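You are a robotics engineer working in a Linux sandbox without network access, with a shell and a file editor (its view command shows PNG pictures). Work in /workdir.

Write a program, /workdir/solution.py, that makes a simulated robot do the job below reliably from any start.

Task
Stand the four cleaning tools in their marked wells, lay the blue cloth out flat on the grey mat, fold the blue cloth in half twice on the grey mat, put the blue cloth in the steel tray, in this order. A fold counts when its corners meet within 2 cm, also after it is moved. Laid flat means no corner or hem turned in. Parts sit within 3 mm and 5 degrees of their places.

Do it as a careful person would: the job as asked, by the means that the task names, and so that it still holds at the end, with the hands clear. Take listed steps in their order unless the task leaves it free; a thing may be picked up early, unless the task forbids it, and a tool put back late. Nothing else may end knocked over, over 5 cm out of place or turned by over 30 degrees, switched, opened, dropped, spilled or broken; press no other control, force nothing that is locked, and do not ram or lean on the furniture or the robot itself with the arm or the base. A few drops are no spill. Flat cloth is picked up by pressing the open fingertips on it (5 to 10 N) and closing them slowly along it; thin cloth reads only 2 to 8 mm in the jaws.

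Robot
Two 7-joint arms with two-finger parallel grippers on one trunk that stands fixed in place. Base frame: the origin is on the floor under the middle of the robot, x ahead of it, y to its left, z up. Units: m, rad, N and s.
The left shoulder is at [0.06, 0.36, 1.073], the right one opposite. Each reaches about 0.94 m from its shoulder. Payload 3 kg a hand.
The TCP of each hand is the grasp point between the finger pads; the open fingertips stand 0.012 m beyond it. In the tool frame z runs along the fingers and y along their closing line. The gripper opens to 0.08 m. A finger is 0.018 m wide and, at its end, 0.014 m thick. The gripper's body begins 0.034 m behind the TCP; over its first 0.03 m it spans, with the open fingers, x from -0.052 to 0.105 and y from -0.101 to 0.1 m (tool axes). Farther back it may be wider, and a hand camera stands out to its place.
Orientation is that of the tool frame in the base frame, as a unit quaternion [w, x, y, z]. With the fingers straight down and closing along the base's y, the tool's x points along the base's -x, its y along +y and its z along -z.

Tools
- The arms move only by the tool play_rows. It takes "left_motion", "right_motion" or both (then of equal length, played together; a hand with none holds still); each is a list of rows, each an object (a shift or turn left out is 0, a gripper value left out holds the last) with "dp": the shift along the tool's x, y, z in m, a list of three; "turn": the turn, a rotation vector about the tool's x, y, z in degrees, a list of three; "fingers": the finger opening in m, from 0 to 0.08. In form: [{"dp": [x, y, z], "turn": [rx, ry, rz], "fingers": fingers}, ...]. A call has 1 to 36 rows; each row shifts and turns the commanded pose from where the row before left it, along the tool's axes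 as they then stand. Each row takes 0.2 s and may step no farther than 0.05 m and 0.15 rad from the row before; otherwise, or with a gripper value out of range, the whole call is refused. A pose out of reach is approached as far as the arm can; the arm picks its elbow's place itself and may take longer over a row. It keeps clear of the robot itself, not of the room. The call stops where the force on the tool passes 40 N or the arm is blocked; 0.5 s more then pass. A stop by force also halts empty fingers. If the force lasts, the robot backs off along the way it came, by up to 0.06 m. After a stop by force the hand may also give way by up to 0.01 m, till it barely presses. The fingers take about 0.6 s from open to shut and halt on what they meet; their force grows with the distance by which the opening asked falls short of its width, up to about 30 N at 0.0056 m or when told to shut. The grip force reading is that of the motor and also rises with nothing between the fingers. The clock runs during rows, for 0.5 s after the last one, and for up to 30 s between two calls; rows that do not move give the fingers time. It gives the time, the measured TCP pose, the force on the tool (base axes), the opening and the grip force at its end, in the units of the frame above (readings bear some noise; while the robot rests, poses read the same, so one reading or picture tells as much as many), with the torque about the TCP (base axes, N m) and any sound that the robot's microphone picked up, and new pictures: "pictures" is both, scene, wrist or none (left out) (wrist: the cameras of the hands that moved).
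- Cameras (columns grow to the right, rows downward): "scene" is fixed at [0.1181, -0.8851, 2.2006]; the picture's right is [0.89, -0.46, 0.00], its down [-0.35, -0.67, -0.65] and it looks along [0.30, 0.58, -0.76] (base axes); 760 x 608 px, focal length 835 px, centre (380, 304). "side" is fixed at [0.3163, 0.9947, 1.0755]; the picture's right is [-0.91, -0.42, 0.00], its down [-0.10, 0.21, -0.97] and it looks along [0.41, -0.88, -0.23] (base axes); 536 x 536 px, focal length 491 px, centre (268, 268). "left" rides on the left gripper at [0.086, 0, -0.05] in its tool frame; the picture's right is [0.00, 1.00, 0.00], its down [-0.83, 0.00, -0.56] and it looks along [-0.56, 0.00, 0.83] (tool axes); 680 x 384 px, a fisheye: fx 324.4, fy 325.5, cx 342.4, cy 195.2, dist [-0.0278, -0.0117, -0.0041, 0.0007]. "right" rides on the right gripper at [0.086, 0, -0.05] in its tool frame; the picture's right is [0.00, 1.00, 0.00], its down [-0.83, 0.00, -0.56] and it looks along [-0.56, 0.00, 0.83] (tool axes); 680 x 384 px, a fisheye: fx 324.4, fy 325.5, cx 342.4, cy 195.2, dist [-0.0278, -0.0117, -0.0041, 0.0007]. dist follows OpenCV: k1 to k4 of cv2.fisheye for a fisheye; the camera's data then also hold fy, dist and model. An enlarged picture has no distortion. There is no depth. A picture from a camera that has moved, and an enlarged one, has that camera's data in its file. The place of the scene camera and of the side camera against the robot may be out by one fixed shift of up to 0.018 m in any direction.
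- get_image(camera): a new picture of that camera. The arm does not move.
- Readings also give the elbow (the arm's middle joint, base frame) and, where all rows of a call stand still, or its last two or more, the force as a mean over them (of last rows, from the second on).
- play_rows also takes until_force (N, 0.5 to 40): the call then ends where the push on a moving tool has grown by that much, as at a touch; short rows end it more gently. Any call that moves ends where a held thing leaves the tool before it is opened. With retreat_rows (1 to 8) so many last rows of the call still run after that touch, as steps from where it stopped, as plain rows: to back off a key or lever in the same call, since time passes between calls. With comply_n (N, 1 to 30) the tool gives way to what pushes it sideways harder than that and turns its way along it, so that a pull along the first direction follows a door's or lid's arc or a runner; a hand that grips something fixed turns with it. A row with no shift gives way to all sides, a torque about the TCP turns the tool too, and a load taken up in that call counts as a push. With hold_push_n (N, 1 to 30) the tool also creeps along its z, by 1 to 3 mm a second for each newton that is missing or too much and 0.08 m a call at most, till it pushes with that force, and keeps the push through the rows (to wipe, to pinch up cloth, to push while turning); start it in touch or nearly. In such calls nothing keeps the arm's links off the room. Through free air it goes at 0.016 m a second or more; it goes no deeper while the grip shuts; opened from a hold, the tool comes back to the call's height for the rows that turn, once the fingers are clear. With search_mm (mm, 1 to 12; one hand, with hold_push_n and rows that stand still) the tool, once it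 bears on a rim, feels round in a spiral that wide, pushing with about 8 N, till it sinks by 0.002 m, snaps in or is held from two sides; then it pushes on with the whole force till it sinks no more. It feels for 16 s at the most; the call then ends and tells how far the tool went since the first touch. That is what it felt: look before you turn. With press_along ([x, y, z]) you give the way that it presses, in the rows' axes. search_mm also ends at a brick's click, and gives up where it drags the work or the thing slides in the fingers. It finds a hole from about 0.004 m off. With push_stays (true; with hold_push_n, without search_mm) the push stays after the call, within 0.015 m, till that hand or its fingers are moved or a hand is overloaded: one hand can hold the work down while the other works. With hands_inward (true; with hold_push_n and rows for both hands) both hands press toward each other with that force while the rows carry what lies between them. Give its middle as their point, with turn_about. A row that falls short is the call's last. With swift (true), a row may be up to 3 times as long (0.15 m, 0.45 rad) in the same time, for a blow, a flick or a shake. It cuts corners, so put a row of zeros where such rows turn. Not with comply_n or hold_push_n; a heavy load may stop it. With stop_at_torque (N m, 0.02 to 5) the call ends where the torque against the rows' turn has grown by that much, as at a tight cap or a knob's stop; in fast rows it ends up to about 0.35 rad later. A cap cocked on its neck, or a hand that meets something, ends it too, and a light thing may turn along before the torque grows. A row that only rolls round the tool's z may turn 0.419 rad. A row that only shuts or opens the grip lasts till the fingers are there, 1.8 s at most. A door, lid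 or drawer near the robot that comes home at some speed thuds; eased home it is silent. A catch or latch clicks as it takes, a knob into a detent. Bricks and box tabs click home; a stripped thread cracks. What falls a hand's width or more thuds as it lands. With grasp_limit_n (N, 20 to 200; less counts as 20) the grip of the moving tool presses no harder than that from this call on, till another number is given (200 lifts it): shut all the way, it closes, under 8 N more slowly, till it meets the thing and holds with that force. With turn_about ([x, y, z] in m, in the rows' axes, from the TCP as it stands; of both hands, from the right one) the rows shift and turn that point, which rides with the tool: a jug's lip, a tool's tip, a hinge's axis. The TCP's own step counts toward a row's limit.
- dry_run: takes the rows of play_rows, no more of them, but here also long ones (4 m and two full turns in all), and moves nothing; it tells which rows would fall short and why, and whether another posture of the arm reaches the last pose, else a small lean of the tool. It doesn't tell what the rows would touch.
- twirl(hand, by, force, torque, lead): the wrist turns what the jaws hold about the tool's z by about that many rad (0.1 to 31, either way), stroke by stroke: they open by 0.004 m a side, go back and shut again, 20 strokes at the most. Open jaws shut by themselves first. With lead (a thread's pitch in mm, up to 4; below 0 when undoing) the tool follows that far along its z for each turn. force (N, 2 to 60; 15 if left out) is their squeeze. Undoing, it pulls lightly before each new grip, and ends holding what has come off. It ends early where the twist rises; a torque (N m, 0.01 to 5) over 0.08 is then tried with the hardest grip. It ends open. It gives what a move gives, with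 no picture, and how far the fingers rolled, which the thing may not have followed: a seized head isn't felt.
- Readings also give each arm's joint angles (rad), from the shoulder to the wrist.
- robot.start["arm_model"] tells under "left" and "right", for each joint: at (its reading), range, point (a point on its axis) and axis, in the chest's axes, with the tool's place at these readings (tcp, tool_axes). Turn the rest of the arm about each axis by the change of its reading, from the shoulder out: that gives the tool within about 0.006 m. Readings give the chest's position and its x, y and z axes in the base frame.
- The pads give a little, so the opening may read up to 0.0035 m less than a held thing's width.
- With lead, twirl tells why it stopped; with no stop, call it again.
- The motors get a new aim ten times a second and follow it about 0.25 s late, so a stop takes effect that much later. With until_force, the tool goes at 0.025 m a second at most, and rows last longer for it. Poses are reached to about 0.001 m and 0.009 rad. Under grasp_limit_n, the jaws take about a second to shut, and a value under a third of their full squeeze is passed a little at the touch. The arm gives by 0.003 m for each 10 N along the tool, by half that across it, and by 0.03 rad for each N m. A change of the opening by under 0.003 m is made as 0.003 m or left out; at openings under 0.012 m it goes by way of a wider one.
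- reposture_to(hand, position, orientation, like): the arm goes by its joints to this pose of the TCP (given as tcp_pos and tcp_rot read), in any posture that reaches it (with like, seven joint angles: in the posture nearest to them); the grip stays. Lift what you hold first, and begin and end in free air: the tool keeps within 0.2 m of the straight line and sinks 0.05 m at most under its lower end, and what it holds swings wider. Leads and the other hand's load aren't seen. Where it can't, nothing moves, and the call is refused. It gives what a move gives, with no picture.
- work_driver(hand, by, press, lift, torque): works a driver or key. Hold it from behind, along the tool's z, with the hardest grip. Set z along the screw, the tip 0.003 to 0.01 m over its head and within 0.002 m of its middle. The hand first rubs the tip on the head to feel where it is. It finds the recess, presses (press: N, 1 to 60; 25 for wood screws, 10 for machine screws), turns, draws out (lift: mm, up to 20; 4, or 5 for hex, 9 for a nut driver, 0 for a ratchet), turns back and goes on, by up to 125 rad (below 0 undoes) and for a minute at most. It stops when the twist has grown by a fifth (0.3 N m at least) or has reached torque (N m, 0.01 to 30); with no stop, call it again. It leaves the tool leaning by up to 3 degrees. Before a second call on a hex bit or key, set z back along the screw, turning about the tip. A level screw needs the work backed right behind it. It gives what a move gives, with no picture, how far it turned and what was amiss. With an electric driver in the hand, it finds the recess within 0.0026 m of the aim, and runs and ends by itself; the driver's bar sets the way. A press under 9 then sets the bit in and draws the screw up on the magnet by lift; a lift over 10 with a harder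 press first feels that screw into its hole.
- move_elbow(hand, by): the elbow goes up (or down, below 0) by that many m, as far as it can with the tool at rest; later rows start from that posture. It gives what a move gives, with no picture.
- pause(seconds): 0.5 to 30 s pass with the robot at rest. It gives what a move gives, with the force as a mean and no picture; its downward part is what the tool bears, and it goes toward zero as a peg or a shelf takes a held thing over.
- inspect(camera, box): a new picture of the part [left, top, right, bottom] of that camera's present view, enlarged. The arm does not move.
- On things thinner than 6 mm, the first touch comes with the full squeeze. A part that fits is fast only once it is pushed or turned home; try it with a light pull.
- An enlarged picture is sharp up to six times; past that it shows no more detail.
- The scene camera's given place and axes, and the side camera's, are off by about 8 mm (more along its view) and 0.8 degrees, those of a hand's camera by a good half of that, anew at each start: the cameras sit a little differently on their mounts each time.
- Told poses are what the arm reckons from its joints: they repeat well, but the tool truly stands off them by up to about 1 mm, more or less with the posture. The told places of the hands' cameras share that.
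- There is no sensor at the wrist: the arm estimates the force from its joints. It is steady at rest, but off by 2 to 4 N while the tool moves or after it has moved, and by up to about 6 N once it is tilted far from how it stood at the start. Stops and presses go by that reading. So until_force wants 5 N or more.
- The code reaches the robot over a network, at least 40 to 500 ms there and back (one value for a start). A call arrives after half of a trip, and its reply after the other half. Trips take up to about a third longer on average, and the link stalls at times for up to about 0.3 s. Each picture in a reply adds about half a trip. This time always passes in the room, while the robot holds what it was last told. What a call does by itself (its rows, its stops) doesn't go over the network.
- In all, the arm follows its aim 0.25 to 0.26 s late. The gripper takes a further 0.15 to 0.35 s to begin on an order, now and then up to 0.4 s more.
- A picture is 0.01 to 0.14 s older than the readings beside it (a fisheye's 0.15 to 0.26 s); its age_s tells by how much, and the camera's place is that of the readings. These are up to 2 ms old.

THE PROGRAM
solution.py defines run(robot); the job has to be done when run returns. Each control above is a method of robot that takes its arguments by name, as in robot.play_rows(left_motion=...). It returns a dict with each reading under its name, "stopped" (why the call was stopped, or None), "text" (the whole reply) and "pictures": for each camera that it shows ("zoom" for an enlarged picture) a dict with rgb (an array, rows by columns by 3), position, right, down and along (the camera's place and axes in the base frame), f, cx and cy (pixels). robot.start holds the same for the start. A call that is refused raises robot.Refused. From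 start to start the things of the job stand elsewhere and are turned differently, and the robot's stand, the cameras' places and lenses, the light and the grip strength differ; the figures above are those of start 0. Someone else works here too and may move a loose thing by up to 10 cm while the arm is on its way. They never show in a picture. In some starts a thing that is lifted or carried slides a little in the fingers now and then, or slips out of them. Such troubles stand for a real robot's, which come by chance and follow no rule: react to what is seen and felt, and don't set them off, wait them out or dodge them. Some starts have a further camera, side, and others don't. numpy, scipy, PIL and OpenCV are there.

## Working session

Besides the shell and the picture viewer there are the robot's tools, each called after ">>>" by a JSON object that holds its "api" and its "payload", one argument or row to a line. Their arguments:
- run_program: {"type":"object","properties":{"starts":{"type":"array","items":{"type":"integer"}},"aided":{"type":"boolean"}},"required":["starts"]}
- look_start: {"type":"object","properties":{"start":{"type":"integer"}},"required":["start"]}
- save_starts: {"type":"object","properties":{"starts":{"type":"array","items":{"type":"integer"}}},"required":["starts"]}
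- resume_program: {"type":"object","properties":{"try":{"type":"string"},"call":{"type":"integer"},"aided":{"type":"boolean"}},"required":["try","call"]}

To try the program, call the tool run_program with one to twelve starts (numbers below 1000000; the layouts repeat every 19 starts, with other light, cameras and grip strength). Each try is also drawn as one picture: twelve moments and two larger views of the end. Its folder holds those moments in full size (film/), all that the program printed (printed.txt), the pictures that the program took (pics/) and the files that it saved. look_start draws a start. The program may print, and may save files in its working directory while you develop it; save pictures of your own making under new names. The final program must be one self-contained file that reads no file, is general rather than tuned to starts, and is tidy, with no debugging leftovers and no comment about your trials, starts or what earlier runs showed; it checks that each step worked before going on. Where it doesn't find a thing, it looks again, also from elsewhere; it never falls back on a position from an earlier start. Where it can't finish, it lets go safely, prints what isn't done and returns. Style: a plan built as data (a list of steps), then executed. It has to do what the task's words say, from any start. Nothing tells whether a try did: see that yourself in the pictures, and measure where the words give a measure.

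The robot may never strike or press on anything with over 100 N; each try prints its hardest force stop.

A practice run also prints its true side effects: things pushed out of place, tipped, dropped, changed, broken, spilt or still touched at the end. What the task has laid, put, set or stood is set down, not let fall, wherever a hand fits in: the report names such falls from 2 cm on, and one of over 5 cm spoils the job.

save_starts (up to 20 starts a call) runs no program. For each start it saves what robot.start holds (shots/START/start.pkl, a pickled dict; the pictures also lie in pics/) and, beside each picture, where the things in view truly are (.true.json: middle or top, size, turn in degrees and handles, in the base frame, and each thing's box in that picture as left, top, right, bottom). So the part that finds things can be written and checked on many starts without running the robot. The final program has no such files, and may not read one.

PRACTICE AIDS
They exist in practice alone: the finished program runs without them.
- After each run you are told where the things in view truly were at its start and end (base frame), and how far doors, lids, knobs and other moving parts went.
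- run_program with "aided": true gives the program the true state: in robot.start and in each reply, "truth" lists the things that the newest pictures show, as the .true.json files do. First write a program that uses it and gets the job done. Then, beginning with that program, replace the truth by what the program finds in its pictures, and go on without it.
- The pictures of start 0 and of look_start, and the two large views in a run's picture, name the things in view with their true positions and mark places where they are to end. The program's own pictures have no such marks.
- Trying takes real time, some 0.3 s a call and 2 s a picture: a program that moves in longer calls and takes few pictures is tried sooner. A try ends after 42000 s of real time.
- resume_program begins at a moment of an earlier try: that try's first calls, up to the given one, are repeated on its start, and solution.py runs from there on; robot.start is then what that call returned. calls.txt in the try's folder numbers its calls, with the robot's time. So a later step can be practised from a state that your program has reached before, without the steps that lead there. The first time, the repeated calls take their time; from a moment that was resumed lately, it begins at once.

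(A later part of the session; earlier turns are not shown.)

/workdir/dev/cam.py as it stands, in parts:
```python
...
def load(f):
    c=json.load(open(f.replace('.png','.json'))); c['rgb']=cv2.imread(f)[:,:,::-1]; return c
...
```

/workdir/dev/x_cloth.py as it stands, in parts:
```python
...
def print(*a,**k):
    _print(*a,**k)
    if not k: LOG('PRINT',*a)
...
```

>>> {"api": "run_program", "payload": {
  "starts": [2001,1,2,3,4,5,7,8],
  "aided": true
}}

```text
start 2001: the program ran to its end; ended at 1259 s after 374 calls; force stops 0; side effects: none; picture: runs/090_start2001/film.png
truly, at the start (base frame, m): dust blower middle [0.578, 0.46, 0.797], turned 70.0 degrees; dropper bottle middle [0.649, 0.495, 0.785], turned -121.0 degrees; swab tube middle [0.854, 0.47, 0.789], turned -86.0 degrees; lens brush middle [0.752, 0.453, 0.791], turned -117.0 degrees; blue cloth middle [0.628, -0.226, 0.746], its own corners [[0.56, -0.337, 0.741], [0.715, -0.374, 0.741], [0.619, -0.145, 0.749], [0.555, -0.073, 0.741]], 52% lying open; grey mat top [0.768, 0.115, 0.742], turned -90.0 degrees; steel tray top [0.913, -0.21, 0.744], turned -90.0 degrees; steel tray middle [0.913, -0.21, 0.752], turned -90.0 degrees
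truly, at the end (base frame, m): dust blower middle [0.876, 0.346, 0.803], turned 70.0 degrees; dropper bottle middle [0.807, 0.335, 0.798], turned -68.0 degrees; swab tube middle [0.734, 0.345, 0.795], turned -26.0 degrees; lens brush middle [0.672, 0.345, 0.798], turned 9.0 degrees; blue cloth middle [0.628, -0.226, 0.746], its own corners [[0.56, -0.337, 0.741], [0.715, -0.374, 0.741], [0.619, -0.145, 0.749], [0.555, -0.073, 0.741]], 52% lying open; grey mat top [0.768, 0.115, 0.742], turned -90.0 degrees; steel tray top [0.913, -0.21, 0.744], turned -90.0 degrees; thumb nut middle [0.768, 0.648, 0.746], turned 90.0 degrees; thumb nut middle [0.838, 0.648, 0.746], turned 90.0 degrees; cooling plate middle [0.793, 0.747, 0.745], turned -90.0 degrees
Trouble: stopped in row 1 (left hand): the held thing left the tool; the commanded pose is now the measured one
Trouble: the lens brush did not go into its well
Trouble: the dropper bottle is not in its well
Trouble: the dropper bottle is not in its well
Trouble: the dropper bottle is not in its well
Trouble: the dropper bottle is not in its well
Trouble: the dropper bottle is not in its well
Trouble: the dropper bottle is not in its well
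Trouble: the dropper bottle is not in its well
Trouble: the dropper bottle is not in its well
Not done: stand the four tools in their wells
END gap 340.9

start 1: the program ran to its end; ended at 164 s after 89 calls; force stops 0; side effects: none; picture: runs/090_start1/film.png
truly, at the start (base frame, m): dust blower middle [0.792, 0.562, 0.797], turned 124.0 degrees; dropper bottle middle [0.695, 0.59, 0.785], turned -121.0 degrees; swab tube middle [0.73, 0.542, 0.789], turned -91.0 degrees; lens brush middle [0.694, 0.522, 0.791], turned -84.0 degrees; blue cloth middle [0.565, -0.153, 0.746], its own corners [[0.492, -0.26, 0.741], [0.644, -0.306, 0.741], [0.561, -0.072, 0.749], [0.501, 0.004, 0.741]], 51% lying open; grey mat top [0.668, 0.215, 0.742], turned -90.0 degrees; steel tray top [0.813, -0.11, 0.744], turned -90.0 degrees; steel tray middle [0.813, -0.11, 0.752], turned -90.0 degrees
truly, at the end (base frame, m): dust blower middle [0.775, 0.445, 0.803], turned 124.0 degrees; dropper bottle middle [0.702, 0.445, 0.791], turned -121.0 degrees; swab tube middle [0.635, 0.445, 0.795], turned -76.0 degrees; lens brush middle [0.571, 0.445, 0.797], turned 6.0 degrees; blue cloth middle [0.565, -0.153, 0.746], its own corners [[0.492, -0.26, 0.741], [0.644, -0.306, 0.741], [0.561, -0.072, 0.749], [0.501, 0.004, 0.741]], 51% lying open; grey mat top [0.668, 0.215, 0.742], turned -90.0 degrees; steel tray top [0.813, -0.11, 0.744], turned -90.0 degrees; thumb nut middle [0.668, 0.748, 0.746], turned 90.0 degrees; thumb nut middle [0.738, 0.748, 0.746], turned 90.0 degrees; thumb nut middle [0.808, 0.748, 0.746], turned 90.0 degrees; leaflet middle [0.982, 0.278, 0.873], turned -82.0 degrees; cooling plate middle [0.693, 0.847, 0.745], turned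 -90.0 degrees
The job is done.
END gap 341.4

start 2: the program ran to its end; ended at 302 s after 140 calls; force stops 0; side effects: none; picture: runs/090_start2/film.png
truly, at the start (base frame, m): dust blower middle [0.591, 0.404, 0.797], turned 59.0 degrees; dropper bottle middle [0.826, 0.402, 0.785], turned -64.0 degrees; swab tube middle [0.75, 0.365, 0.789], turned -91.0 degrees; lens brush middle [0.688, 0.413, 0.791], turned -91.0 degrees; blue cloth middle [0.591, -0.299, 0.746], its own corners [[0.503, -0.394, 0.741], [0.647, -0.462, 0.741], [0.598, -0.218, 0.75], [0.55, -0.134, 0.741]], 50% lying open; grey mat top [0.718, 0.065, 0.742], turned -90.0 degrees; steel tray top [0.863, -0.26, 0.744], turned -90.0 degrees
truly, at the end (base frame, m): dust blower middle [0.825, 0.295, 0.803], turned 59.0 degrees; dropper bottle middle [0.752, 0.295, 0.791], turned -34.0 degrees; swab tube middle [0.684, 0.296, 0.795], turned -76.0 degrees; lens brush middle [0.623, 0.296, 0.798], turned 1.0 degrees; blue cloth middle [0.591, -0.299, 0.746], its own corners [[0.503, -0.394, 0.741], [0.647, -0.462, 0.741], [0.598, -0.218, 0.75], [0.55, -0.134, 0.741]], 50% lying open; grey mat top [0.718, 0.065, 0.742], turned -90.0 degrees; steel tray top [0.863, -0.26, 0.744], turned -90.0 degrees; thumb nut middle [0.718, 0.598, 0.746], turned 90.0 degrees; thumb nut middle [0.788, 0.598, 0.746], turned 90.0 degrees; leaflet middle [1.011, 0.232, 0.873], turned -88.0 degrees; thumb nut middle [0.858, 0.598, 0.746], turned 90.0 degrees; cooling plate middle [0.743, 0.698, 0.745], turned -90.0 degrees; glass trap chamber middle [0.933, 0.598, 0.775], turned -90.0 degrees
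Trouble: the lens brush did not go into its well
The job is done.
END gap 342.0

start 3: the program ran to its end; ended at 429 s after 212 calls; force stops 0; side effects: none; picture: runs/090_start3/film.png
truly, at the start (base frame, m): dust blower middle [0.575, 0.518, 0.797], turned 129.0 degrees; dropper bottle middle [0.842, 0.517, 0.785], turned 152.0 degrees; swab tube middle [0.763, 0.512, 0.789], turned -84.0 degrees; lens brush middle [0.635, 0.493, 0.791], turned -96.0 degrees; blue cloth middle [0.601, -0.191, 0.746], its own corners [[0.514, -0.286, 0.741], [0.659, -0.353, 0.741], [0.609, -0.109, 0.749], [0.559, -0.026, 0.741]], 51% lying open; grey mat top [0.718, 0.165, 0.742], turned -90.0 degrees; steel tray top [0.863, -0.16, 0.744], turned -90.0 degrees; steel tray middle [0.863, -0.16, 0.752], turned -90.0 degrees
truly, at the end (base frame, m): dust blower middle [0.825, 0.396, 0.803], turned 129.0 degrees; dropper bottle middle [0.753, 0.395, 0.791], turned -103.0 degrees; swab tube middle [0.684, 0.395, 0.795], turned -83.0 degrees; lens brush middle [0.622, 0.395, 0.797], turned 102.0 degrees; blue cloth middle [0.601, -0.191, 0.746], its own corners [[0.514, -0.286, 0.741], [0.659, -0.353, 0.741], [0.609, -0.109, 0.749], [0.559, -0.026, 0.741]], 51% lying open; grey mat top [0.718, 0.165, 0.742], turned -90.0 degrees; steel tray top [0.863, -0.16, 0.744], turned -90.0 degrees; thumb nut middle [0.718, 0.698, 0.746], turned 90.0 degrees; thumb nut middle [0.788, 0.698, 0.746], turned 90.0 degrees; thumb nut middle [0.858, 0.698, 0.746], turned 90.0 degrees; leaflet middle [1.028, 0.242, 0.873], turned -82.0 degrees; cooling plate middle [0.743, 0.797, 0.745], turned -90.0 degrees; glass trap chamber middle [0.933, 0.698, 0.775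], turned -90.0 degrees
Trouble: the lens brush did not go into its well
Trouble: the fingers missed the lens brush
Trouble: stopped in row 9 (left hand): the held thing left the tool; the commanded pose is now the measured one
The job is done.
END gap 341.9

start 4: the program ran to its end; ended at 271 s after 140 calls; force stops 0; side effects: none; picture: runs/090_start4/film.png
truly, at the start (base frame, m): dust blower middle [0.569, 0.405, 0.797], turned 84.0 degrees; dropper bottle middle [0.563, 0.329, 0.785], turned 33.0 degrees; swab tube middle [0.782, 0.365, 0.789], turned -86.0 degrees; lens brush middle [0.655, 0.413, 0.791], turned -71.0 degrees; blue cloth middle [0.621, -0.301, 0.746], its own corners [[0.561, -0.415, 0.741], [0.718, -0.443, 0.741], [0.607, -0.22, 0.749], [0.539, -0.152, 0.741]], 51% lying open; grey mat top [0.718, 0.065, 0.742], turned -90.0 degrees; steel tray top [0.863, -0.26, 0.744], turned -90.0 degrees; thumb nut middle [0.718, 0.598, 0.746], turned 90.0 degrees; thumb nut middle [0.788, 0.598, 0.746], turned 90.0 degrees
truly, at the end (base frame, m): dust blower middle [0.826, 0.296, 0.803], turned 83.0 degrees; dropper bottle middle [0.752, 0.294, 0.791], turned 33.0 degrees; swab tube middle [0.684, 0.295, 0.795], turned -86.0 degrees; lens brush middle [0.622, 0.295, 0.798], turned -16.0 degrees; blue cloth middle [0.621, -0.301, 0.746], its own corners [[0.561, -0.415, 0.741], [0.718, -0.443, 0.741], [0.607, -0.22, 0.749], [0.539, -0.152, 0.741]], 51% lying open; grey mat top [0.718, 0.065, 0.742], turned -90.0 degrees; steel tray top [0.863, -0.26, 0.744], turned -90.0 degrees; thumb nut middle [0.718, 0.598, 0.746], turned 90.0 degrees; thumb nut middle [0.788, 0.598, 0.746], turned 90.0 degrees; thumb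 nut middle [0.858, 0.598, 0.746], turned 90.0 degrees; leaflet middle [1.024, 0.209, 0.873], turned -90.0 degrees; cooling plate middle [0.743, 0.697, 0.745], turned -90.0 degrees; glass trap chamber middle [0.933, 0.598, 0.775], turned -90.0 degrees
Trouble: the lens brush did not go into its well
The job is done.
END gap 341.6

start 5: the program ran to its end; ended at 161 s after 89 calls; force stops 0; side effects: none; picture: runs/090_start5/film.png
truly, at the start (base frame, m): dust blower middle [0.397, 0.436, 0.797], turned -87.0 degrees; dropper bottle middle [0.774, 0.473, 0.785], turned 68.0 degrees; swab tube middle [0.562, 0.49, 0.789], turned -58.0 degrees; lens brush middle [0.464, 0.42, 0.791], turned -97.0 degrees; blue cloth middle [0.434, -0.216, 0.746], its own corners [[0.363, -0.328, 0.741], [0.521, -0.365, 0.741], [0.426, -0.135, 0.749], [0.362, -0.062, 0.741]], 51% lying open; grey mat top [0.568, 0.115, 0.742], turned -90.0 degrees; steel tray top [0.713, -0.21, 0.744], turned -90.0 degrees; steel tray middle [0.713, -0.21, 0.752], turned -90.0 degrees
truly, at the end (base frame, m): dust blower middle [0.675, 0.345, 0.803], turned -87.0 degrees; dropper bottle middle [0.603, 0.345, 0.791], turned 68.0 degrees; swab tube middle [0.534, 0.345, 0.795], turned -57.0 degrees; lens brush middle [0.471, 0.346, 0.798], turned -81.0 degrees; blue cloth middle [0.434, -0.216, 0.746], its own corners [[0.363, -0.328, 0.741], [0.521, -0.365, 0.741], [0.426, -0.135, 0.749], [0.362, -0.062, 0.741]], 51% lying open; grey mat top [0.568, 0.115, 0.742], turned -90.0 degrees; steel tray top [0.713, -0.21, 0.744], turned -90.0 degrees; thumb nut middle [0.568, 0.648, 0.746], turned 90.0 degrees; thumb nut middle [0.638, 0.648, 0.746], turned 90.0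 degrees; thumb nut middle [0.708, 0.648, 0.746], turned 90.0 degrees; cooling plate middle [0.593, 0.747, 0.745], turned -90.0 degrees
The job is done.
END gap 342.2

start 7: the program ran to its end; ended at 177 s after 95 calls; force stops 0; side effects: none; picture: runs/090_start7/film.png
truly, at the start (base frame, m): dust blower middle [0.524, 0.376, 0.797], turned -86.0 degrees; dropper bottle middle [0.614, 0.437, 0.785], turned 36.0 degrees; swab tube middle [0.744, 0.397, 0.789], turned -72.0 degrees; lens brush middle [0.681, 0.405, 0.791], turned -58.0 degrees; blue cloth middle [0.537, -0.288, 0.746], its own corners [[0.483, -0.405, 0.741], [0.641, -0.425, 0.741], [0.52, -0.208, 0.749], [0.447, -0.144, 0.741]], 51% lying open; grey mat top [0.618, 0.065, 0.742], turned -90.0 degrees; steel tray top [0.763, -0.26, 0.744], turned -90.0 degrees; steel tray middle [0.763, -0.26, 0.752], turned -90.0 degrees
truly, at the end (base frame, m): dust blower middle [0.726, 0.296, 0.803], turned -84.0 degrees; dropper bottle middle [0.652, 0.295, 0.791], turned 171.0 degrees; swab tube middle [0.583, 0.295, 0.795], turned -72.0 degrees; lens brush middle [0.522, 0.295, 0.798], turned 2.0 degrees; blue cloth middle [0.537, -0.288, 0.746], its own corners [[0.483, -0.405, 0.741], [0.641, -0.425, 0.741], [0.52, -0.208, 0.749], [0.447, -0.144, 0.741]], 51% lying open; grey mat top [0.618, 0.065, 0.742], turned -90.0 degrees; steel tray top [0.763, -0.26, 0.744], turned -90.0 degrees; thumb nut middle [0.618, 0.598, 0.746], turned 90.0 degrees; thumb nut middle [0.688, 0.598, 0.746], turned 90.0 degrees; thumb nut middle [0.758, 0.598, 0.746], turned 90.0 degrees; leaflet middle [0.941, 0.214, 0.873], turned -82.0 degrees
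The job is done.
END gap 341.5

start 8: the program ran to its end; ended at 159 s after 89 calls; force stops 0; side effects: none; picture: runs/090_start8/film.png
truly, at the start (base frame, m): dust blower middle [0.487, 0.431, 0.797], turned 128.0 degrees; dropper bottle middle [0.734, 0.407, 0.785], turned 43.0 degrees; swab tube middle [0.601, 0.435, 0.789], turned -103.0 degrees; lens brush middle [0.631, 0.381, 0.791], turned -92.0 degrees; blue cloth middle [0.497, -0.282, 0.746], its own corners [[0.449, -0.404, 0.741], [0.609, -0.413, 0.741], [0.475, -0.204, 0.749], [0.398, -0.144, 0.741]], 51% lying open; grey mat top [0.618, 0.065, 0.742], turned -90.0 degrees; steel tray top [0.763, -0.26, 0.744], turned -90.0 degrees; thumb nut middle [0.618, 0.598, 0.746], turned 90.0 degrees; steel tray middle [0.763, -0.26, 0.752], turned -90.0 degrees; thumb nut middle [0.688, 0.598, 0.746], turned 90.0 degrees; thumb nut middle [0.758, 0.598, 0.746], turned 90.0 degrees
truly, at the end (base frame, m): dust blower middle [0.725, 0.296, 0.803], turned 128.0 degrees; dropper bottle middle [0.652, 0.296, 0.791], turned 28.0 degrees; swab tube middle [0.584, 0.295, 0.795], turned -102.0 degrees; lens brush middle [0.522, 0.295, 0.798], turned -1.0 degrees; blue cloth middle [0.497, -0.282, 0.746], its own corners [[0.449, -0.404, 0.741], [0.609, -0.413, 0.741], [0.475, -0.204, 0.749], [0.398, -0.144, 0.741]], 51% lying open; grey mat top [0.618, 0.065, 0.742], turned -90.0 degrees; steel tray top [0.763, -0.26, 0.744], turned -90.0 degrees; leaflet middle [0.959, 0.195, 0.873], turned -91.0 degrees; thumb nut middle [0.758, 0.598, 0.746], turned 90.0 degrees; thumb nut middle [0.688, 0.598, 0.746], turned 90.0 degrees; glass trap chamber middle [0.833, 0.598, 0.775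], turned -90.0 degrees; thumb nut middle [0.618, 0.598, 0.746], turned 90.0 degrees; magnet coil middle [0.792, 0.698, 0.749], turned -90.0 degrees; cooling plate middle [0.643, 0.698, 0.745], turned -90.0 degrees
The job is done.
END gap 341.9
```

```bash
cd /workdir; ls runs/090_start2001 runs/090_start2001/film; head -c 7000 runs/090_start2001/log.txt; grep -h "SAG" runs/090_start*/log.txt
```

```text
runs/090_start2001:
calls.txt
film
film.png
held.pkl
joints.txt
log.txt
pics
printed.txt
solution.py
views.pkl

runs/090_start2001/film:
00_0s.png
01_26s.png
02_73s.png
03_107s.png
04_183s.png
05_229s.png
06_384s.png
07_477s.png
08_607s.png
09_767s.png
10_1094s.png
11_1259s.png
[0 0s] ===== find the mat and the wells
[14 27s] ===== stand the four tools in their wells
[27 58s] take (dropper bottle, P([0.6485 0.4957 0.077 ] y-120 t[0. 0.]), 0.0340, 0.0500) -> S([0.    0.    0.077] [ 0.  0. -1.])  | true [0.65, 0.495, 0.785] tilt 0
[29 62s] carried dropper bottle 0.0173 0.0173 30.9
[30 63s] HELD dropper bottle V30 open 0.0173 change [0.0, 0.0, 0.0] paint [1.01 1.01] mid [802.4, 345.3, 822.5] true [802.0, 345.0, 822.0] 0
[31 63s]    STOP stopped in row 1 (left hand): the held thing left the tool; the commanded pose is now the measured one
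[31 64s] PRINT Trouble: stopped in row 1 (left hand): the held thing left the tool; the commanded pose is now the measured one
[33 67s] ===== stand the four tools in their wells
[66 190s] take (swab tube, P([0.854  0.4702 0.09  ] y-60 t[-5.2 -3. ]), 0.0400, 0.0500) -> S([0.0094 0.     0.0895] [-0.105 -0.    -0.995])  | true [0.854, 0.47, 0.789] tilt 0
[68 194s] carried swab tube 0.0238 0.0238 31.6
[69 194s] HELD swab tube V69 open 0.0238 change [0.0, 0.0, 0.0] paint [0.92 0.63] mid [733.2, 346.1, 826.3] true [733.0, 345.0, 826.0] 0
[71 196s] HELD swab tube V71 open 0.0238 change [0.0, 0.0, 0.0] paint [0.91 0.64] mid [734.3, 345.4, 822.9] true [734.0, 344.0, 823.0] 0
[76 204s] let_go (swab tube) -> None  | true [0.734, 0.345, 0.795] tilt 0
[83 216s] take (lens brush, P([0.7521 0.4551 0.0965] y-60 t[0. 0.]), 0.0320, 0.0500) -> S([0.     0.     0.0965] [ 0.  0. -1.])  | true [0.752, 0.453, 0.792] tilt 0
[83 216s] NO SAG
[85 220s] carried lens brush 0.0133 0.0137 30.7
[86 220s] HELD lens brush V86 open 0.0135 change [0.5, 0.0, 18.3] paint [0.05 0.12] mid [672.0, 346.4, 811.5] true [679.0, 352.0, 807.0] 15
[88 225s] carried lens brush 0.0135 0.0135 30.5
[89 225s]    STOP stopped in row 15 (left hand): the force on the tool changed by as much as was asked; the commanded pose now l
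[92 233s] let_go (lens brush) -> None  | true [0.701, 0.11, 0.75] tilt 90
[93 234s] PRINT Trouble: the lens brush did not go into its well
[95 235s] ===== stand the four tools in their wells
[136 394s] take (lens brush, P([0.6825 0.1003 0.018 ] y-152 t[ 20.  -36.9]), 0.0340, 0.1100) -> S([ 0.0503 -0.      0.0525] [-0.754  0.    -0.657])  | true [0.702, 0.109, 0.75] tilt 90
[139 401s]    STOP stopped in row 11 (left hand): the force on the tool changed by as much as was asked; the commanded pose now l
[142 407s] rescue (lens brush) -> None  | true [0.726, 0.114, 0.794] tilt 0
[148 420s] take (lens brush, P([0.7282 0.1154 0.0745] y0 t[0. 0.]), 0.0320, 0.0500) -> S([0.     0.     0.0725] [ 0.  0. -1.])  | true [0.726, 0.114, 0.794] tilt 0
[150 425s] carried lens brush 0.0145 0.0145 30.6
[151 425s] HELD lens brush V151 open 0.0145 change [0.0, 0.0, 0.0] paint [1.04 1.03] mid [673.1, 345.1, 860.0] true [672.0, 344.0, 860.0] 0
[153 428s] HELD lens brush V153 open 0.0145 change [0.0, 0.0, 0.0] paint [1.04 1.04] mid [671.7, 346.0, 825.9] true [671.0, 345.0, 826.0] 0
[158 436s] let_go (lens brush) -> None  | true [0.672, 0.345, 0.798] tilt 0
[165 447s] take (dust blower, P([0.5776 0.4608 0.0925] y0 t[  0. -12.]), 0.0268, 0.0500) -> S([0.0192 0.     0.0905] [-0.208  0.    -0.978])  | true [0.578, 0.46, 0.798] tilt 1
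[167 452s] carried dust blower 0.0084 0.0084 31.2
[168 453s] HELD dust blower V168 open 0.0084 change [0.0, 0.0, 0.0] paint [0.8  0.91] mid [877.9, 347.9, 836.3] true [878.0, 347.0, 836.0] 1
[170 455s] HELD dust blower V170 open 0.0084 change [0.0, 0.0, 0.0] paint [0.8  0.91] mid [875.9, 345.8, 831.4] true [876.0, 345.0, 831.0] 1
[175 463s] let_go (dust blower) -> None  | true [0.876, 0.346, 0.803] tilt 0
[176 463s] PRINT Trouble: the dropper bottle is not in its well
[178 465s] ===== stand the four tools in their wells
[205 546s] PRINT Trouble: the dropper bottle is not in its well
[206 576s] ===== stand the four tools in their wells
[233 658s] PRINT Trouble: the dropper bottle is not in its well
[234 689s] ===== stand the four tools in their wells
[261 771s] PRINT Trouble: the dropper bottle is not in its well
[262 802s] ===== stand the four tools in their wells
[289 884s] PRINT Trouble: the dropper bottle is not in its well
[290 915s] ===== stand the four tools in their wells
[317 998s] PRINT Trouble: the dropper bottle is not in its well
[318 1029s] ===== stand the four tools in their wells
[345 1113s] PRINT Trouble: the dropper bottle is not in its well
[346 1144s] ===== stand the four tools in their wells
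[373 1228s] PRINT Trouble: the dropper bottle is not in its well
[374 1259s] PRINT Not done: stand the four tools in their wells
[374 1259s] PRINT END gap 340.9
[78 147s] WITH SAG
[78 159s] NO SAG
[83 216s] NO SAG
[78 145s] NO SAG
[78 142s] NO SAG
[78 145s] WITH SAG
[78 150s] NO SAG
[61 114s] WITH SAG
```

View /workdir/runs/090_start2001/film.png

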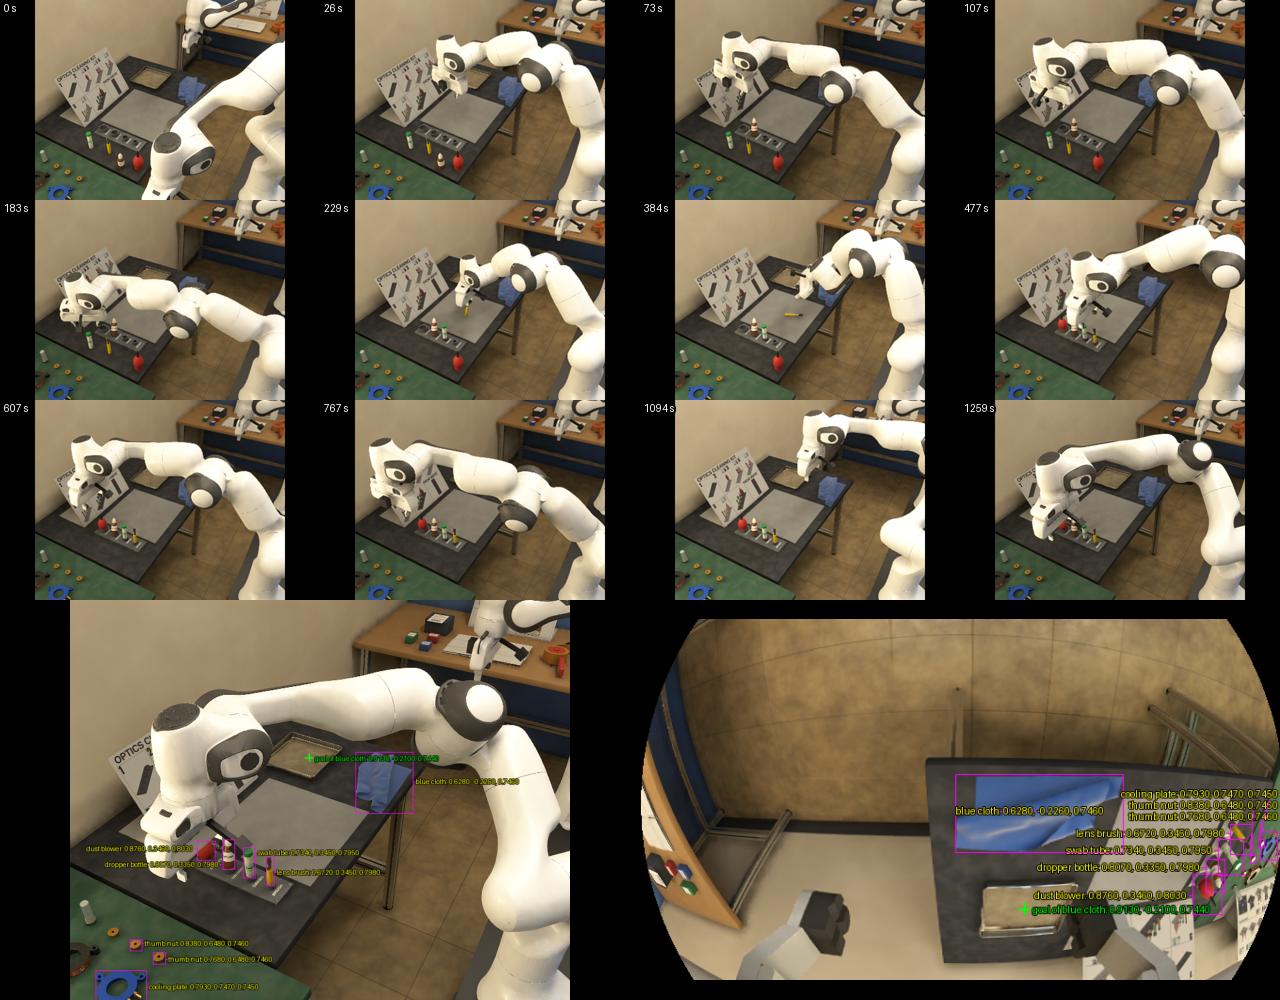

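```bash
cd /workdir; cat dev/pick.py; ls runs/090_start2001/pics | head -60 | tr '\n' ' '; python3 - <<'E'
import pickle
V=pickle.load(open('runs/090_start2001/views.pkl','rb'))
for v in V[:40]:
    t=v['truth'].get('dropper bottle'); print(v['n'],v['at'].round(3),round(v['yaw']),t and {k:t[k] for k in t if k not in('name',)})
E
```

```text
import cv2,numpy as np,sys
run=sys.argv[1]; ims=[]
for n in sys.argv[2:]:
    i=cv2.imread(f'/workdir/runs/{run}/pics/{n}.png'); i=cv2.resize(i,(680,384)); cv2.putText(i,n,(5,15),0,0.5,(0,255,255)); ims.append(i)
if len(ims)%2: ims.append(ims[0]*0)
cv2.imwrite('/workdir/dev/o.jpg',np.vstack([np.hstack(ims[i:i+2]) for i in range(0,len(ims),2)]),[1,92])
000_left.json 000_left.png 000_right.json 000_right.png 000_scene.json 000_scene.png 000_side.json 000_side.png 005_left.json 005_left.png 008_left.json 008_left.png 010_left.json 010_left.png 013_left.json 013_left.png 015_left.json 015_left.png 018_left.json 018_left.png 022_left.json 022_left.png 024_left.json 024_left.png 027_left.json 027_left.png 030_left.json 030_left.png 039_left.json 039_left.png 046_left.json 046_left.png 048_left.json 048_left.png 051_left.json 051_left.png 054_left.json 054_left.png 058_left.json 058_left.png 060_left.json 060_left.png 063_left.json 063_left.png 067_left.json 067_left.png 069_left.json 069_left.png 072_left.json 072_left.png 074_left.json 074_left.png 077_left.json 077_left.png 080_left.json 080_left.png 088_left.json 088_left.png 090_left.json 090_left.png 4 [0.499 0.179 0.411] 0 {'centre': [0.649, 0.495, 0.785], 'size': [0.03, 0.03, 0.09], 'yaw': -121.0, 'tilt': 0, 'foot_top_z': [0.74, 0.83]}
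6 [0.777 0.251 0.279] -175 {'centre': [0.649, 0.495, 0.785], 'size': [0.03, 0.03, 0.09], 'yaw': -121.0, 'tilt': 0, 'foot_top_z': [0.74, 0.83]}
8 [0.745 0.312 0.26 ] -90 {'centre': [0.649, 0.495, 0.785], 'size': [0.03, 0.03, 0.09], 'yaw': -121.0, 'tilt': 0, 'foot_top_z': [0.74, 0.83]}
10 [0.716 0.312 0.2  ] -10 {'centre': [0.649, 0.495, 0.785], 'size': [0.03, 0.03, 0.09], 'yaw': -121.0, 'tilt': 0, 'foot_top_z': [0.74, 0.83]}
12 [0.676 0.211 0.26 ] 0 {'centre': [0.649, 0.495, 0.785], 'size': [0.03, 0.03, 0.09], 'yaw': -121.0, 'tilt': 0, 'foot_top_z': [0.74, 0.83]}
14 [0.736 0.272 0.26 ] 80 {'centre': [0.649, 0.495, 0.785], 'size': [0.03, 0.03, 0.09], 'yaw': -121.0, 'tilt': 0, 'foot_top_z': [0.74, 0.83]}
17 [0.868 0.376 0.3  ] 90 {'centre': [0.649, 0.495, 0.785], 'size': [0.03, 0.03, 0.09], 'yaw': -121.0, 'tilt': 0, 'foot_top_z': [0.74, 0.83]}
19 [0.648 0.376 0.3  ] 90 {'centre': [0.649, 0.495, 0.785], 'size': [0.03, 0.03, 0.09], 'yaw': -121.0, 'tilt': 0, 'foot_top_z': [0.74, 0.83]}
21 [0.609 0.466 0.299] 0 {'centre': [0.649, 0.495, 0.785], 'size': [0.03, 0.03, 0.09], 'yaw': -121.0, 'tilt': 0, 'foot_top_z': [0.74, 0.83]}
23 [0.648 0.496 0.147] -120 {'centre': [0.649, 0.495, 0.785], 'size': [0.03, 0.03, 0.09], 'yaw': -121.0, 'tilt': 0, 'foot_top_z': [0.74, 0.83]}
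30 [0.802 0.345 0.115] -60 {'centre': [0.802, 0.345, 0.822], 'size': [0.03, 0.03, 0.09], 'yaw': -61.0, 'tilt': 0, 'foot_top_z': [0.777, 0.868]}
36 [0.867 0.376 0.3  ] 90 {'centre': [0.807, 0.335, 0.798], 'size': [0.03, 0.03, 0.09], 'yaw': -68.0, 'tilt': 17, 'foot_top_z': [0.75, 0.845]}
38 [0.649 0.376 0.299] 90 {'centre': [0.807, 0.335, 0.798], 'size': [0.03, 0.03, 0.09], 'yaw': -68.0, 'tilt': 17, 'foot_top_z': [0.75, 0.845]}
40 [0.607 0.466 0.3  ] 0 {'centre': [0.807, 0.335, 0.798], 'size': [0.03, 0.03, 0.09], 'yaw': -68.0, 'tilt': 17, 'foot_top_z': [0.75, 0.845]}
42 [0.802 0.347 0.165] 80 {'centre': [0.807, 0.335, 0.798], 'size': [0.03, 0.03, 0.09], 'yaw': -68.0, 'tilt': 17, 'foot_top_z': [0.75, 0.845]}
45 [0.788 0.466 0.321] 0 {'centre': [0.807, 0.335, 0.798], 'size': [0.03, 0.03, 0.09], 'yaw': -68.0, 'tilt': 17, 'foot_top_z': [0.75, 0.845]}
47 [0.769 0.476 0.32 ] -90 {'centre': [0.807, 0.335, 0.798], 'size': [0.03, 0.03, 0.09], 'yaw': -68.0, 'tilt': 17, 'foot_top_z': [0.75, 0.845]}
49 [0.608 0.476 0.32 ] -90 {'centre': [0.807, 0.335, 0.798], 'size': [0.03, 0.03, 0.09], 'yaw': -68.0, 'tilt': 17, 'foot_top_z': [0.75, 0.845]}
52 [0.568 0.165 0.36 ] 0 {'centre': [0.807, 0.335, 0.798], 'size': [0.03, 0.03, 0.09], 'yaw': -68.0, 'tilt': 17, 'foot_top_z': [0.75, 0.845]}
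54 [0.768 0.167 0.36 ] 0 {'centre': [0.807, 0.335, 0.798], 'size': [0.03, 0.03, 0.09], 'yaw': -68.0, 'tilt': 17, 'foot_top_z': [0.75, 0.845]}
56 [0.768 0.216 0.36 ] -90 {'centre': [0.807, 0.335, 0.798], 'size': [0.03, 0.03, 0.09], 'yaw': -68.0, 'tilt': 17, 'foot_top_z': [0.75, 0.845]}
58 [0.768 0.576 0.36 ] 90 {'centre': [0.807, 0.335, 0.798], 'size': [0.03, 0.03, 0.09], 'yaw': -68.0, 'tilt': 17, 'foot_top_z': [0.75, 0.845]}
60 [0.618 0.615 0.36 ] 0 {'centre': [0.807, 0.335, 0.798], 'size': [0.03, 0.03, 0.09], 'yaw': -68.0, 'tilt': 17, 'foot_top_z': [0.75, 0.845]}
62 [0.854 0.471 0.16 ] -60 {'centre': [0.807, 0.335, 0.798], 'size': [0.03, 0.03, 0.09], 'yaw': -68.0, 'tilt': 17, 'foot_top_z': [0.75, 0.845]}
69 [0.733 0.346 0.127] 0 {'centre': [0.807, 0.335, 0.798], 'size': [0.03, 0.03, 0.09], 'yaw': -68.0, 'tilt': 17, 'foot_top_z': [0.75, 0.845]}
71 [0.734 0.345 0.124] 0 {'centre': [0.807, 0.335, 0.798], 'size': [0.03, 0.03, 0.09], 'yaw': -68.0, 'tilt': 17, 'foot_top_z': [0.75, 0.845]}
77 [0.734 0.346 0.153] 0 {'centre': [0.807, 0.335, 0.798], 'size': [0.03, 0.03, 0.09], 'yaw': -68.0, 'tilt': 17, 'foot_top_z': [0.75, 0.845]}
79 [0.752 0.455 0.166] -60 {'centre': [0.807, 0.335, 0.798], 'size': [0.03, 0.03, 0.09], 'yaw': -68.0, 'tilt': 17, 'foot_top_z': [0.75, 0.845]}
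86 [0.672 0.346 0.111] 0 {'centre': [0.807, 0.335, 0.798], 'size': [0.03, 0.03, 0.09], 'yaw': -68.0, 'tilt': 17, 'foot_top_z': [0.75, 0.845]}
93 [0.729 0.116 0.158] 0 {'centre': [0.807, 0.335, 0.798], 'size': [0.03, 0.03, 0.09], 'yaw': -68.0, 'tilt': 17, 'foot_top_z': [0.75, 0.845]}
98 [0.868 0.376 0.301] 90 {'centre': [0.807, 0.335, 0.798], 'size': [0.03, 0.03, 0.09], 'yaw': -68.0, 'tilt': 17, 'foot_top_z': [0.75, 0.845]}
100 [0.648 0.376 0.3  ] 90 {'centre': [0.807, 0.335, 0.798], 'size': [0.03, 0.03, 0.09], 'yaw': -68.0, 'tilt': 17, 'foot_top_z': [0.75, 0.845]}
102 [0.608 0.466 0.3  ] 0 {'centre': [0.807, 0.335, 0.798], 'size': [0.03, 0.03, 0.09], 'yaw': -68.0, 'tilt': 17, 'foot_top_z': [0.75, 0.845]}
104 [0.802 0.346 0.166] 80 {'centre': [0.807, 0.335, 0.798], 'size': [0.03, 0.03, 0.09], 'yaw': -68.0, 'tilt': 17, 'foot_top_z': [0.75, 0.845]}
107 [0.788 0.465 0.32 ] 0 {'centre': [0.807, 0.335, 0.798], 'size': [0.03, 0.03, 0.09], 'yaw': -68.0, 'tilt': 17, 'foot_top_z': [0.75, 0.845]}
109 [0.768 0.477 0.32 ] -90 {'centre': [0.807, 0.335, 0.798], 'size': [0.03, 0.03, 0.09], 'yaw': -68.0, 'tilt': 17, 'foot_top_z': [0.75, 0.845]}
111 [0.608 0.477 0.32 ] -90 {'centre': [0.807, 0.335, 0.798], 'size': [0.03, 0.03, 0.09], 'yaw': -68.0, 'tilt': 17, 'foot_top_z': [0.75, 0.845]}
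114 [0.568 0.166 0.36 ] 0 {'centre': [0.807, 0.335, 0.798], 'size': [0.03, 0.03, 0.09], 'yaw': -68.0, 'tilt': 17, 'foot_top_z': [0.75, 0.845]}
116 [0.768 0.166 0.36 ] 0 {'centre': [0.807, 0.335, 0.798], 'size': [0.03, 0.03, 0.09], 'yaw': -68.0, 'tilt': 17, 'foot_top_z': [0.75, 0.845]}
118 [0.768 0.216 0.359] -90 {'centre': [0.807, 0.335, 0.798], 'size': [0.03, 0.03, 0.09], 'yaw': -68.0, 'tilt': 17, 'foot_top_z': [0.75, 0.845]}
```

```bash
cd /workdir; cat dev/fh2.py | head -50; cat dev/fn.py | head -40; sed -n 1,109p dev/p/20_mat.py
```

```text
from top import *
import re
for f in sorted(sum([glob.glob(f'/workdir/runs/{r}_start*/log.txt') for r in sys.argv[1].split(',')],[])):
    t=open(f).read(); d=f.split('/')[-2]
    if 'lay the cloth out' not in t: continue
    t=t.split('===== lay the cloth out')[1].split('=====')[0]
    if 'pinched' not in t: continue
    n=int(re.search(r'find_cloth \(V(\d+)',t.split('pinched',1)[1]).group(1)); V=loadall(d); m=mat_of(d)
    if n not in V or len(V[n])<2: print(d,'no views'); continue
    c=find_cloth(V[n],m+FLAT_PLACE,0.26,0.26); K={k:c.corner(*k) for k in((-1,-1),(1,-1),(1,1),(-1,1))}
    left=unit(K[1,1]-K[1,-1]); B=np.array([np.cross(left,Z),left]).T
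    r=lambda x:' '.join(f'{y*1e3:5.0f}' for y in x)
    print(f'{d:13} near {r([apart(K[-1,1],K[-1,-1])])} far {r([apart(K[1,1],K[1,-1])])} | R {r((K[-1,-1]-K[1,-1])@B)} L {r((K[-1,1]-K[1,1])@B)}',c.is_full_square())
import ast,sys
f=sys.argv[1]; s=open(f).read(); t=ast.parse(s)
last={}
for n in ast.walk(t):
    if isinstance(n,ast.FunctionDef) and n.name in sys.argv[2:]: last[n.name]=n
for k in sys.argv[2:]:
    if k in last: print(ast.get_source_segment(s,last[k]));print()
# ---------------------------------------------------------------------------- the mat

MAT_HALF = vec(0.18, 0.175, 0)
MAT_TOP = 0.002


def brightness(colours):
    return colours.mean(-1)


def trace(view, points, normals, reach, tone, blur=0.001):
    """Looks to both sides of each point for the steepest fall of a tone along its normal.
    Gives the places found and the height of the fall, which is 0 where nothing can be seen."""
    step = 0.00025
    offsets = np.arange(-reach - 2 * blur, reach + 2 * blur, step)
    across = points[:, None] + offsets[:, None] * normals[:, None]
    sideways = np.cross(normals, Z)[:, None]
    profile = np.mean([tone(view.colours(across + k * blur * sideways)) for k in (-1, 0, 1)], 0)
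    fall = -gaussian_filter1d(profile, blur / step, axis=1, order=1, mode="nearest") * 2.5 * blur / step
    fall[:, abs(offsets) > reach] = 0
    peak = np.maximum(fall - 0.7 * fall.max(1, keepdims=True), 0) + 1e-9 * (fall == fall.max(1, keepdims=True))
    peak[abs(offsets - offsets[fall.argmax(1), None]) > 3 * blur] = 0
    found = points + (peak @ offsets / np.maximum(peak.sum(1), 1e-12))[:, None] * normals
    return found, fall.max(1) * view.shows(across).all(1)


def outline(centre, half, count):
    """Points along the sides of a rectangle that lies square to the robot, with their normals."""
    shares = np.linspace(-0.92, 0.92, count)
    normals = np.repeat([X, Y, -X, -Y], count, 0)
    return centre + half * (normals + np.tile(shares, 4)[:, None] * np.cross(Z, normals)), normals


def mosaic(views, grid, tone):
    """The middle value of a tone over all views that show each point; nan where none does."""
    layers = [np.ma.array(tone(view.colours(grid.points)), mask=~view.shows(grid.points)) for view in views]
    return np.ma.median(np.ma.array(layers), 0).filled(np.nan)


def find_shape(views, grid, rim, normals, turns, gap):
    """The place and turn at which a light shape with this rim stands out best from the dark
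    bench, or None."""
    light = np.log(mosaic(views, grid, brightness) + 0.02)
    border = int(abs(rim).max() * 1.5 / grid.step)
    rows, columns = light.shape
    light = np.pad(light, border, constant_values=np.nan)

    def beside(offset):
        row, column = border + np.rint(offset[:2] / grid.step).astype(int)
        return light[row:row + rows, column:column + columns]

    def contrast(turn):
        steps = [beside(point - gap * normal) - beside(point + gap * normal)
                 for point, normal in zip(rim @ turned(-turn * Z), normals @ turned(-turn * Z))]
        return np.nan_to_num(np.tanh(np.array(steps) / 0.4), nan=0.2).mean(0)

    score, turn = max(((contrast(turn), turn) for turn in turns), key=lambda pair: pair[0].max())
    return (level(grid.best(score)), turn) if score.max() > 0.55 else None


def find_mat(views):
    grid = Grid(vec(0.66, 0.12, MAT_TOP), 0.5, 0.6, 0.004)
    found = find_shape(views, grid, *outline(np.zeros(3), MAT_HALF, 16), [0], 0.006)
    return found and found[0]


def find_leaflet(views, mat):
    """Points on the instruction card that leans behind the mat, from its lower left corner."""
    rim = np.r_[np.outer(np.linspace(0.008, 0.3, 18), -Y), np.outer(np.linspace(0.006, 0.02, 6), X)]
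    normals = np.repeat([-X, Y], [18, 6], 0)
    found = find_shape(views, Grid(mat + vec(0.28, 0.2, 0), 0.11, 0.3, 0.003), rim, normals, range(-12, 13, 2), 0.005)
    corner, turn = found or (mat + vec(0.2, 0.36, 0), 0)
    along, up = np.mgrid[0:0.43:0.01, 0:0.27:0.01].reshape(2, -1, 1)
    return corner + (along * -Y + up * vec(0.55, 0, 1)) @ turned(-turn * Z)


def calibrate(arms, hand, views, mat, doubt):
    """Fits the camera's mount and the bench's height to the mat's edges in several views,
    and balances the camera's colours on the mat. The doubt is how far the mat's place may
    be out so far. Gives the middle of the mat."""
    prior = vec(*[0.005] * 3, *[0.6] * 3, doubt, doubt, doubt / 2)
    start = vec(*np.zeros(6), mat[0], mat[1], arms.bench_height)

    def adopt(values):
        arms.mount[hand], arms.bench_height = values[:6], values[8]
        return vec(values[6], values[7], MAT_TOP)

    def misses(values, edges):
        centre = adopt(values)
        return np.concatenate([((view.points(pixels, MAT_TOP) - centre - MAT_HALF * normals) * normals).sum(1)
                               for view, pixels, normals in edges])

    values = start
    for reach in (0.013, 0.005, 0.003):
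        rim, normals = outline(adopt(values), MAT_HALF, 30)
        edges = []
        for view in views:
            found, fall = trace(view, rim, normals, reach, brightness)
            good = (fall > 0.1) & (np.linalg.norm(rim - view.camera()[0], axis=1) < 0.55)
            edges.append((view, view.pixels(found[good]), normals[good]))
        values = least_squares(lambda v: np.r_[misses(v, edges) / 0.0005, (v - start) / prior],
                               values, loss="soft_l1", x_scale=prior).x
    left_over = abs(misses(values, edges))
    if len(left_over) < 100 or np.median(left_over) > 0.001:
        raise Trouble(f"the mat's edges do not fit in the {hand} camera")
    face = Grid(adopt(values), 0.15, 0.15, 0.01).points
    arms.grey[hand] = arms.grey[hand] * np.median(
        np.concatenate([view.colours(face)[view.shows(face)] for view in views]), 0)
    return level(values[6:8])
```

```bash
cd /workdir; cat dev/top.py; ls runs/090_start2001/pics | wc -l; ls runs/090_start2001/pics | grep png | tr '\n' ' '; sed -n 28,48p runs/090_start2001/calls.txt | cut -c1-200; cat dev/mkres.py; cat dev/x_res.py
```

```text
from off import *
def top(views,mid,r=0.19,step=0.0006):
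    g=Grid(level(mid)+0.003*Z,r,r,step)
    im=np.dstack([np.nan_to_num(from_above(views,g,lambda c,k=k:c[...,k])) for k in range(3)])
    return (im*150)[::-1,::-1]
def loadall(run):
    import json,os
    out={}; files=[]
    for f in sorted(glob.glob(f'/workdir/runs/{run}/pics/*.json')):
        if f.endswith('.true.json'): continue
        j=json.load(open(f)); files.append([f[:-5]+'.png',np.r_[j['position'],j['along'],j['f']/1000]])
    for d in pickle.load(open(f'/workdir/runs/{run}/views.pkl','rb')):
        key=np.r_[d['pic']['position'],d['pic']['along'],d['pic']['f']/1000]
        c=[f for f in files if abs(f[1]-key).max()<1e-5]
        if not c or not os.path.exists(c[0][0]): continue
        files=[f for f in files if f is not c[0]]
        a=Arms(FR({})); a.mount=d['mount']; a.grey=d['grey']; a.bench_height=d['bench']
        v=mkview(a,d['hand'],{**d['pic'],'rgb':cv2.imread(c[0][0])[...,::-1]},d['axes']); v.pose=Pose.of(d['at'],d['axes'],d['yaw']); v.truth=d['truth']; v.n=d['n']; v.file=c[0][0]; out.setdefault(d['n'],[]).append(v)
    return out
def mat_of(run): return pickle.load(open(f'/workdir/runs/{run}/notes.pkl','rb'))[0][4]
284
000_left.png 000_right.png 000_scene.png 000_side.png 005_left.png 008_left.png 010_left.png 013_left.png 015_left.png 018_left.png 022_left.png 024_left.png 027_left.png 030_left.png 039_left.png 046_left.png 048_left.png 051_left.png 054_left.png 058_left.png 060_left.png 063_left.png 067_left.png 069_left.png 072_left.png 074_left.png 077_left.png 080_left.png 088_left.png 090_left.png 097_left.png 099_left.png 107_left.png 115_left.png 120_left.png 123_left.png 125_left.png 127_left.png 131_left.png 133_left.png 135_left.png 139_left.png 141_left.png 143_left.png 145_left.png 148_left.png 152_left.png 154_left.png 156_left.png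 160_left.png 173_left.png 180_left.png 183_left.png 189_left.png 191_left.png 199_left.png 201_left.png 207_left.png 212_left.png 214_left.png 216_left.png 219_left.png 222_left.png 224_left.png 226_left.png 230_left.png 233_left.png 235_left.png 237_left.png 239_left.png 244_left.png 246_left.png 248_left.png 250_left.png 254_left.png 256_left.png 258_left.png 262_left.png 264_left.png 266_left.png 268_left.png 270_left.png 275_left.png 277_left.png 279_left.png 281_left.png 284_left.png 286_left.png 289_left.png 292_left.png 294_left.png 296_left.png 299_left.png 301_left.png 305_left.png 308_left.png 310_left.png 312_left.png 315_left.png 317_left.png 319_left.png 323_left.png 325_left.png 327_left.png 329_left.png 331_left.png 336_left.png 338_left.png 340_left.png 342_left.png 345_left.png 347_left.png 349_left.png 353_left.png 355_left.png 357_left.png 359_left.png 361_left.png 366_left.png 368_left.png 370_left.png 372_left.png 375_left.png 377_left.png 379_left.png 383_left.png 385_left.png 387_left.png 389_left.png 391_left.png 395_left.png 398_left.png 400_left.png 402_left.png 405_left.png 407_left.png 409_left.png 412_left.png 415_left.png 417_left.png 419_left.png 421_left.png 28 59.3 s play_rows
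29 62.4 s play_rows
30 63.1 s play_rows
31 64.5 s play_rows
32 65.6 s play_rows
33 66.8 s play_rows
34 72.5 s play_rows
35 73.3 s play_rows
36 74.1 s play_rows
37 76.4 s play_rows
38 77.9 s play_rows
39 80.9 s play_rows
40 81.7 s play_rows
41 86.0 s play_rows
42 86.7 s play_rows
43 101.5 s play_rows
44 102.3 s play_rows
45 103.0 s play_rows
46 106.2 s play_rows
47 107.0 s play_rows
48 108.5 s play_rows
import pickle,sys,numpy as np
run,call=sys.argv[1],int(sys.argv[2])
V=[v for v in pickle.load(open(f'runs/{run}/views.pkl','rb')) if v['n']<=call]; v=V[-1]
try: mat=pickle.load(open(f'runs/{run}/notes.pkl','rb'))[0][4]
except Exception: mat=np.array(v['truth']['grey mat'].get('top'))*[1,1,0]
yaw={h:[w['yaw'] for w in V if w['hand']==h][-1] for h in('left','right')}
open('dev/x_res.py','w').write(f'''def _setup(robot):
    arms, scene = Arms(robot), Scene()
    arms.mount={{h:np.array(m) for h,m in { {h:m.tolist() for h,m in v['mount'].items()} }.items()}}
    arms.grey={{h:np.array(m,'f4') for h,m in { {h:m.tolist() for h,m in v['grey'].items()} }.items()}}
    arms.bench_height={float(v['bench'])}
    scene.mat=vec(*{mat.tolist()}); scene.leaflet=np.array([[2.,2,2]]); scene.wells={{TOOLS[0]:vec(2,2,0)}}
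    arms.yaw={ {h:float(y) for h,y in yaw.items()} }
    return arms,scene
''')
def _setup(robot):
    arms, scene = Arms(robot), Scene()
    arms.mount={h:np.array(m) for h,m in {'left': [0.002925771498510316, 7.609206417709777e-05, -0.004305859820974508, 0.12959660690430672, 0.5250432633923551, -0.1247739278330974], 'right': [-0.002249452994459571, 0.0036634538311317243, 0.003770918407782207, 0.1518977021271088, 0.09725558210665829, -0.31083580902955366]}.items()}
    arms.grey={h:np.array(m,'f4') for h,m in {'left': [144.81834411621094, 139.0, 120.74024200439453], 'right': [147.1884765625, 136.85546875, 116.8681640625]}.items()}
    arms.bench_height=0.7391433282068898
    scene.mat=vec(*[0.7186498234163741, 0.06567903971383296, 0.0]); scene.leaflet=np.array([[2.,2,2]]); scene.wells={TOOLS[0]:vec(2,2,0)}
    arms.yaw={'left': -90.0, 'right': 89.9186717247793}
    return arms,scene
```

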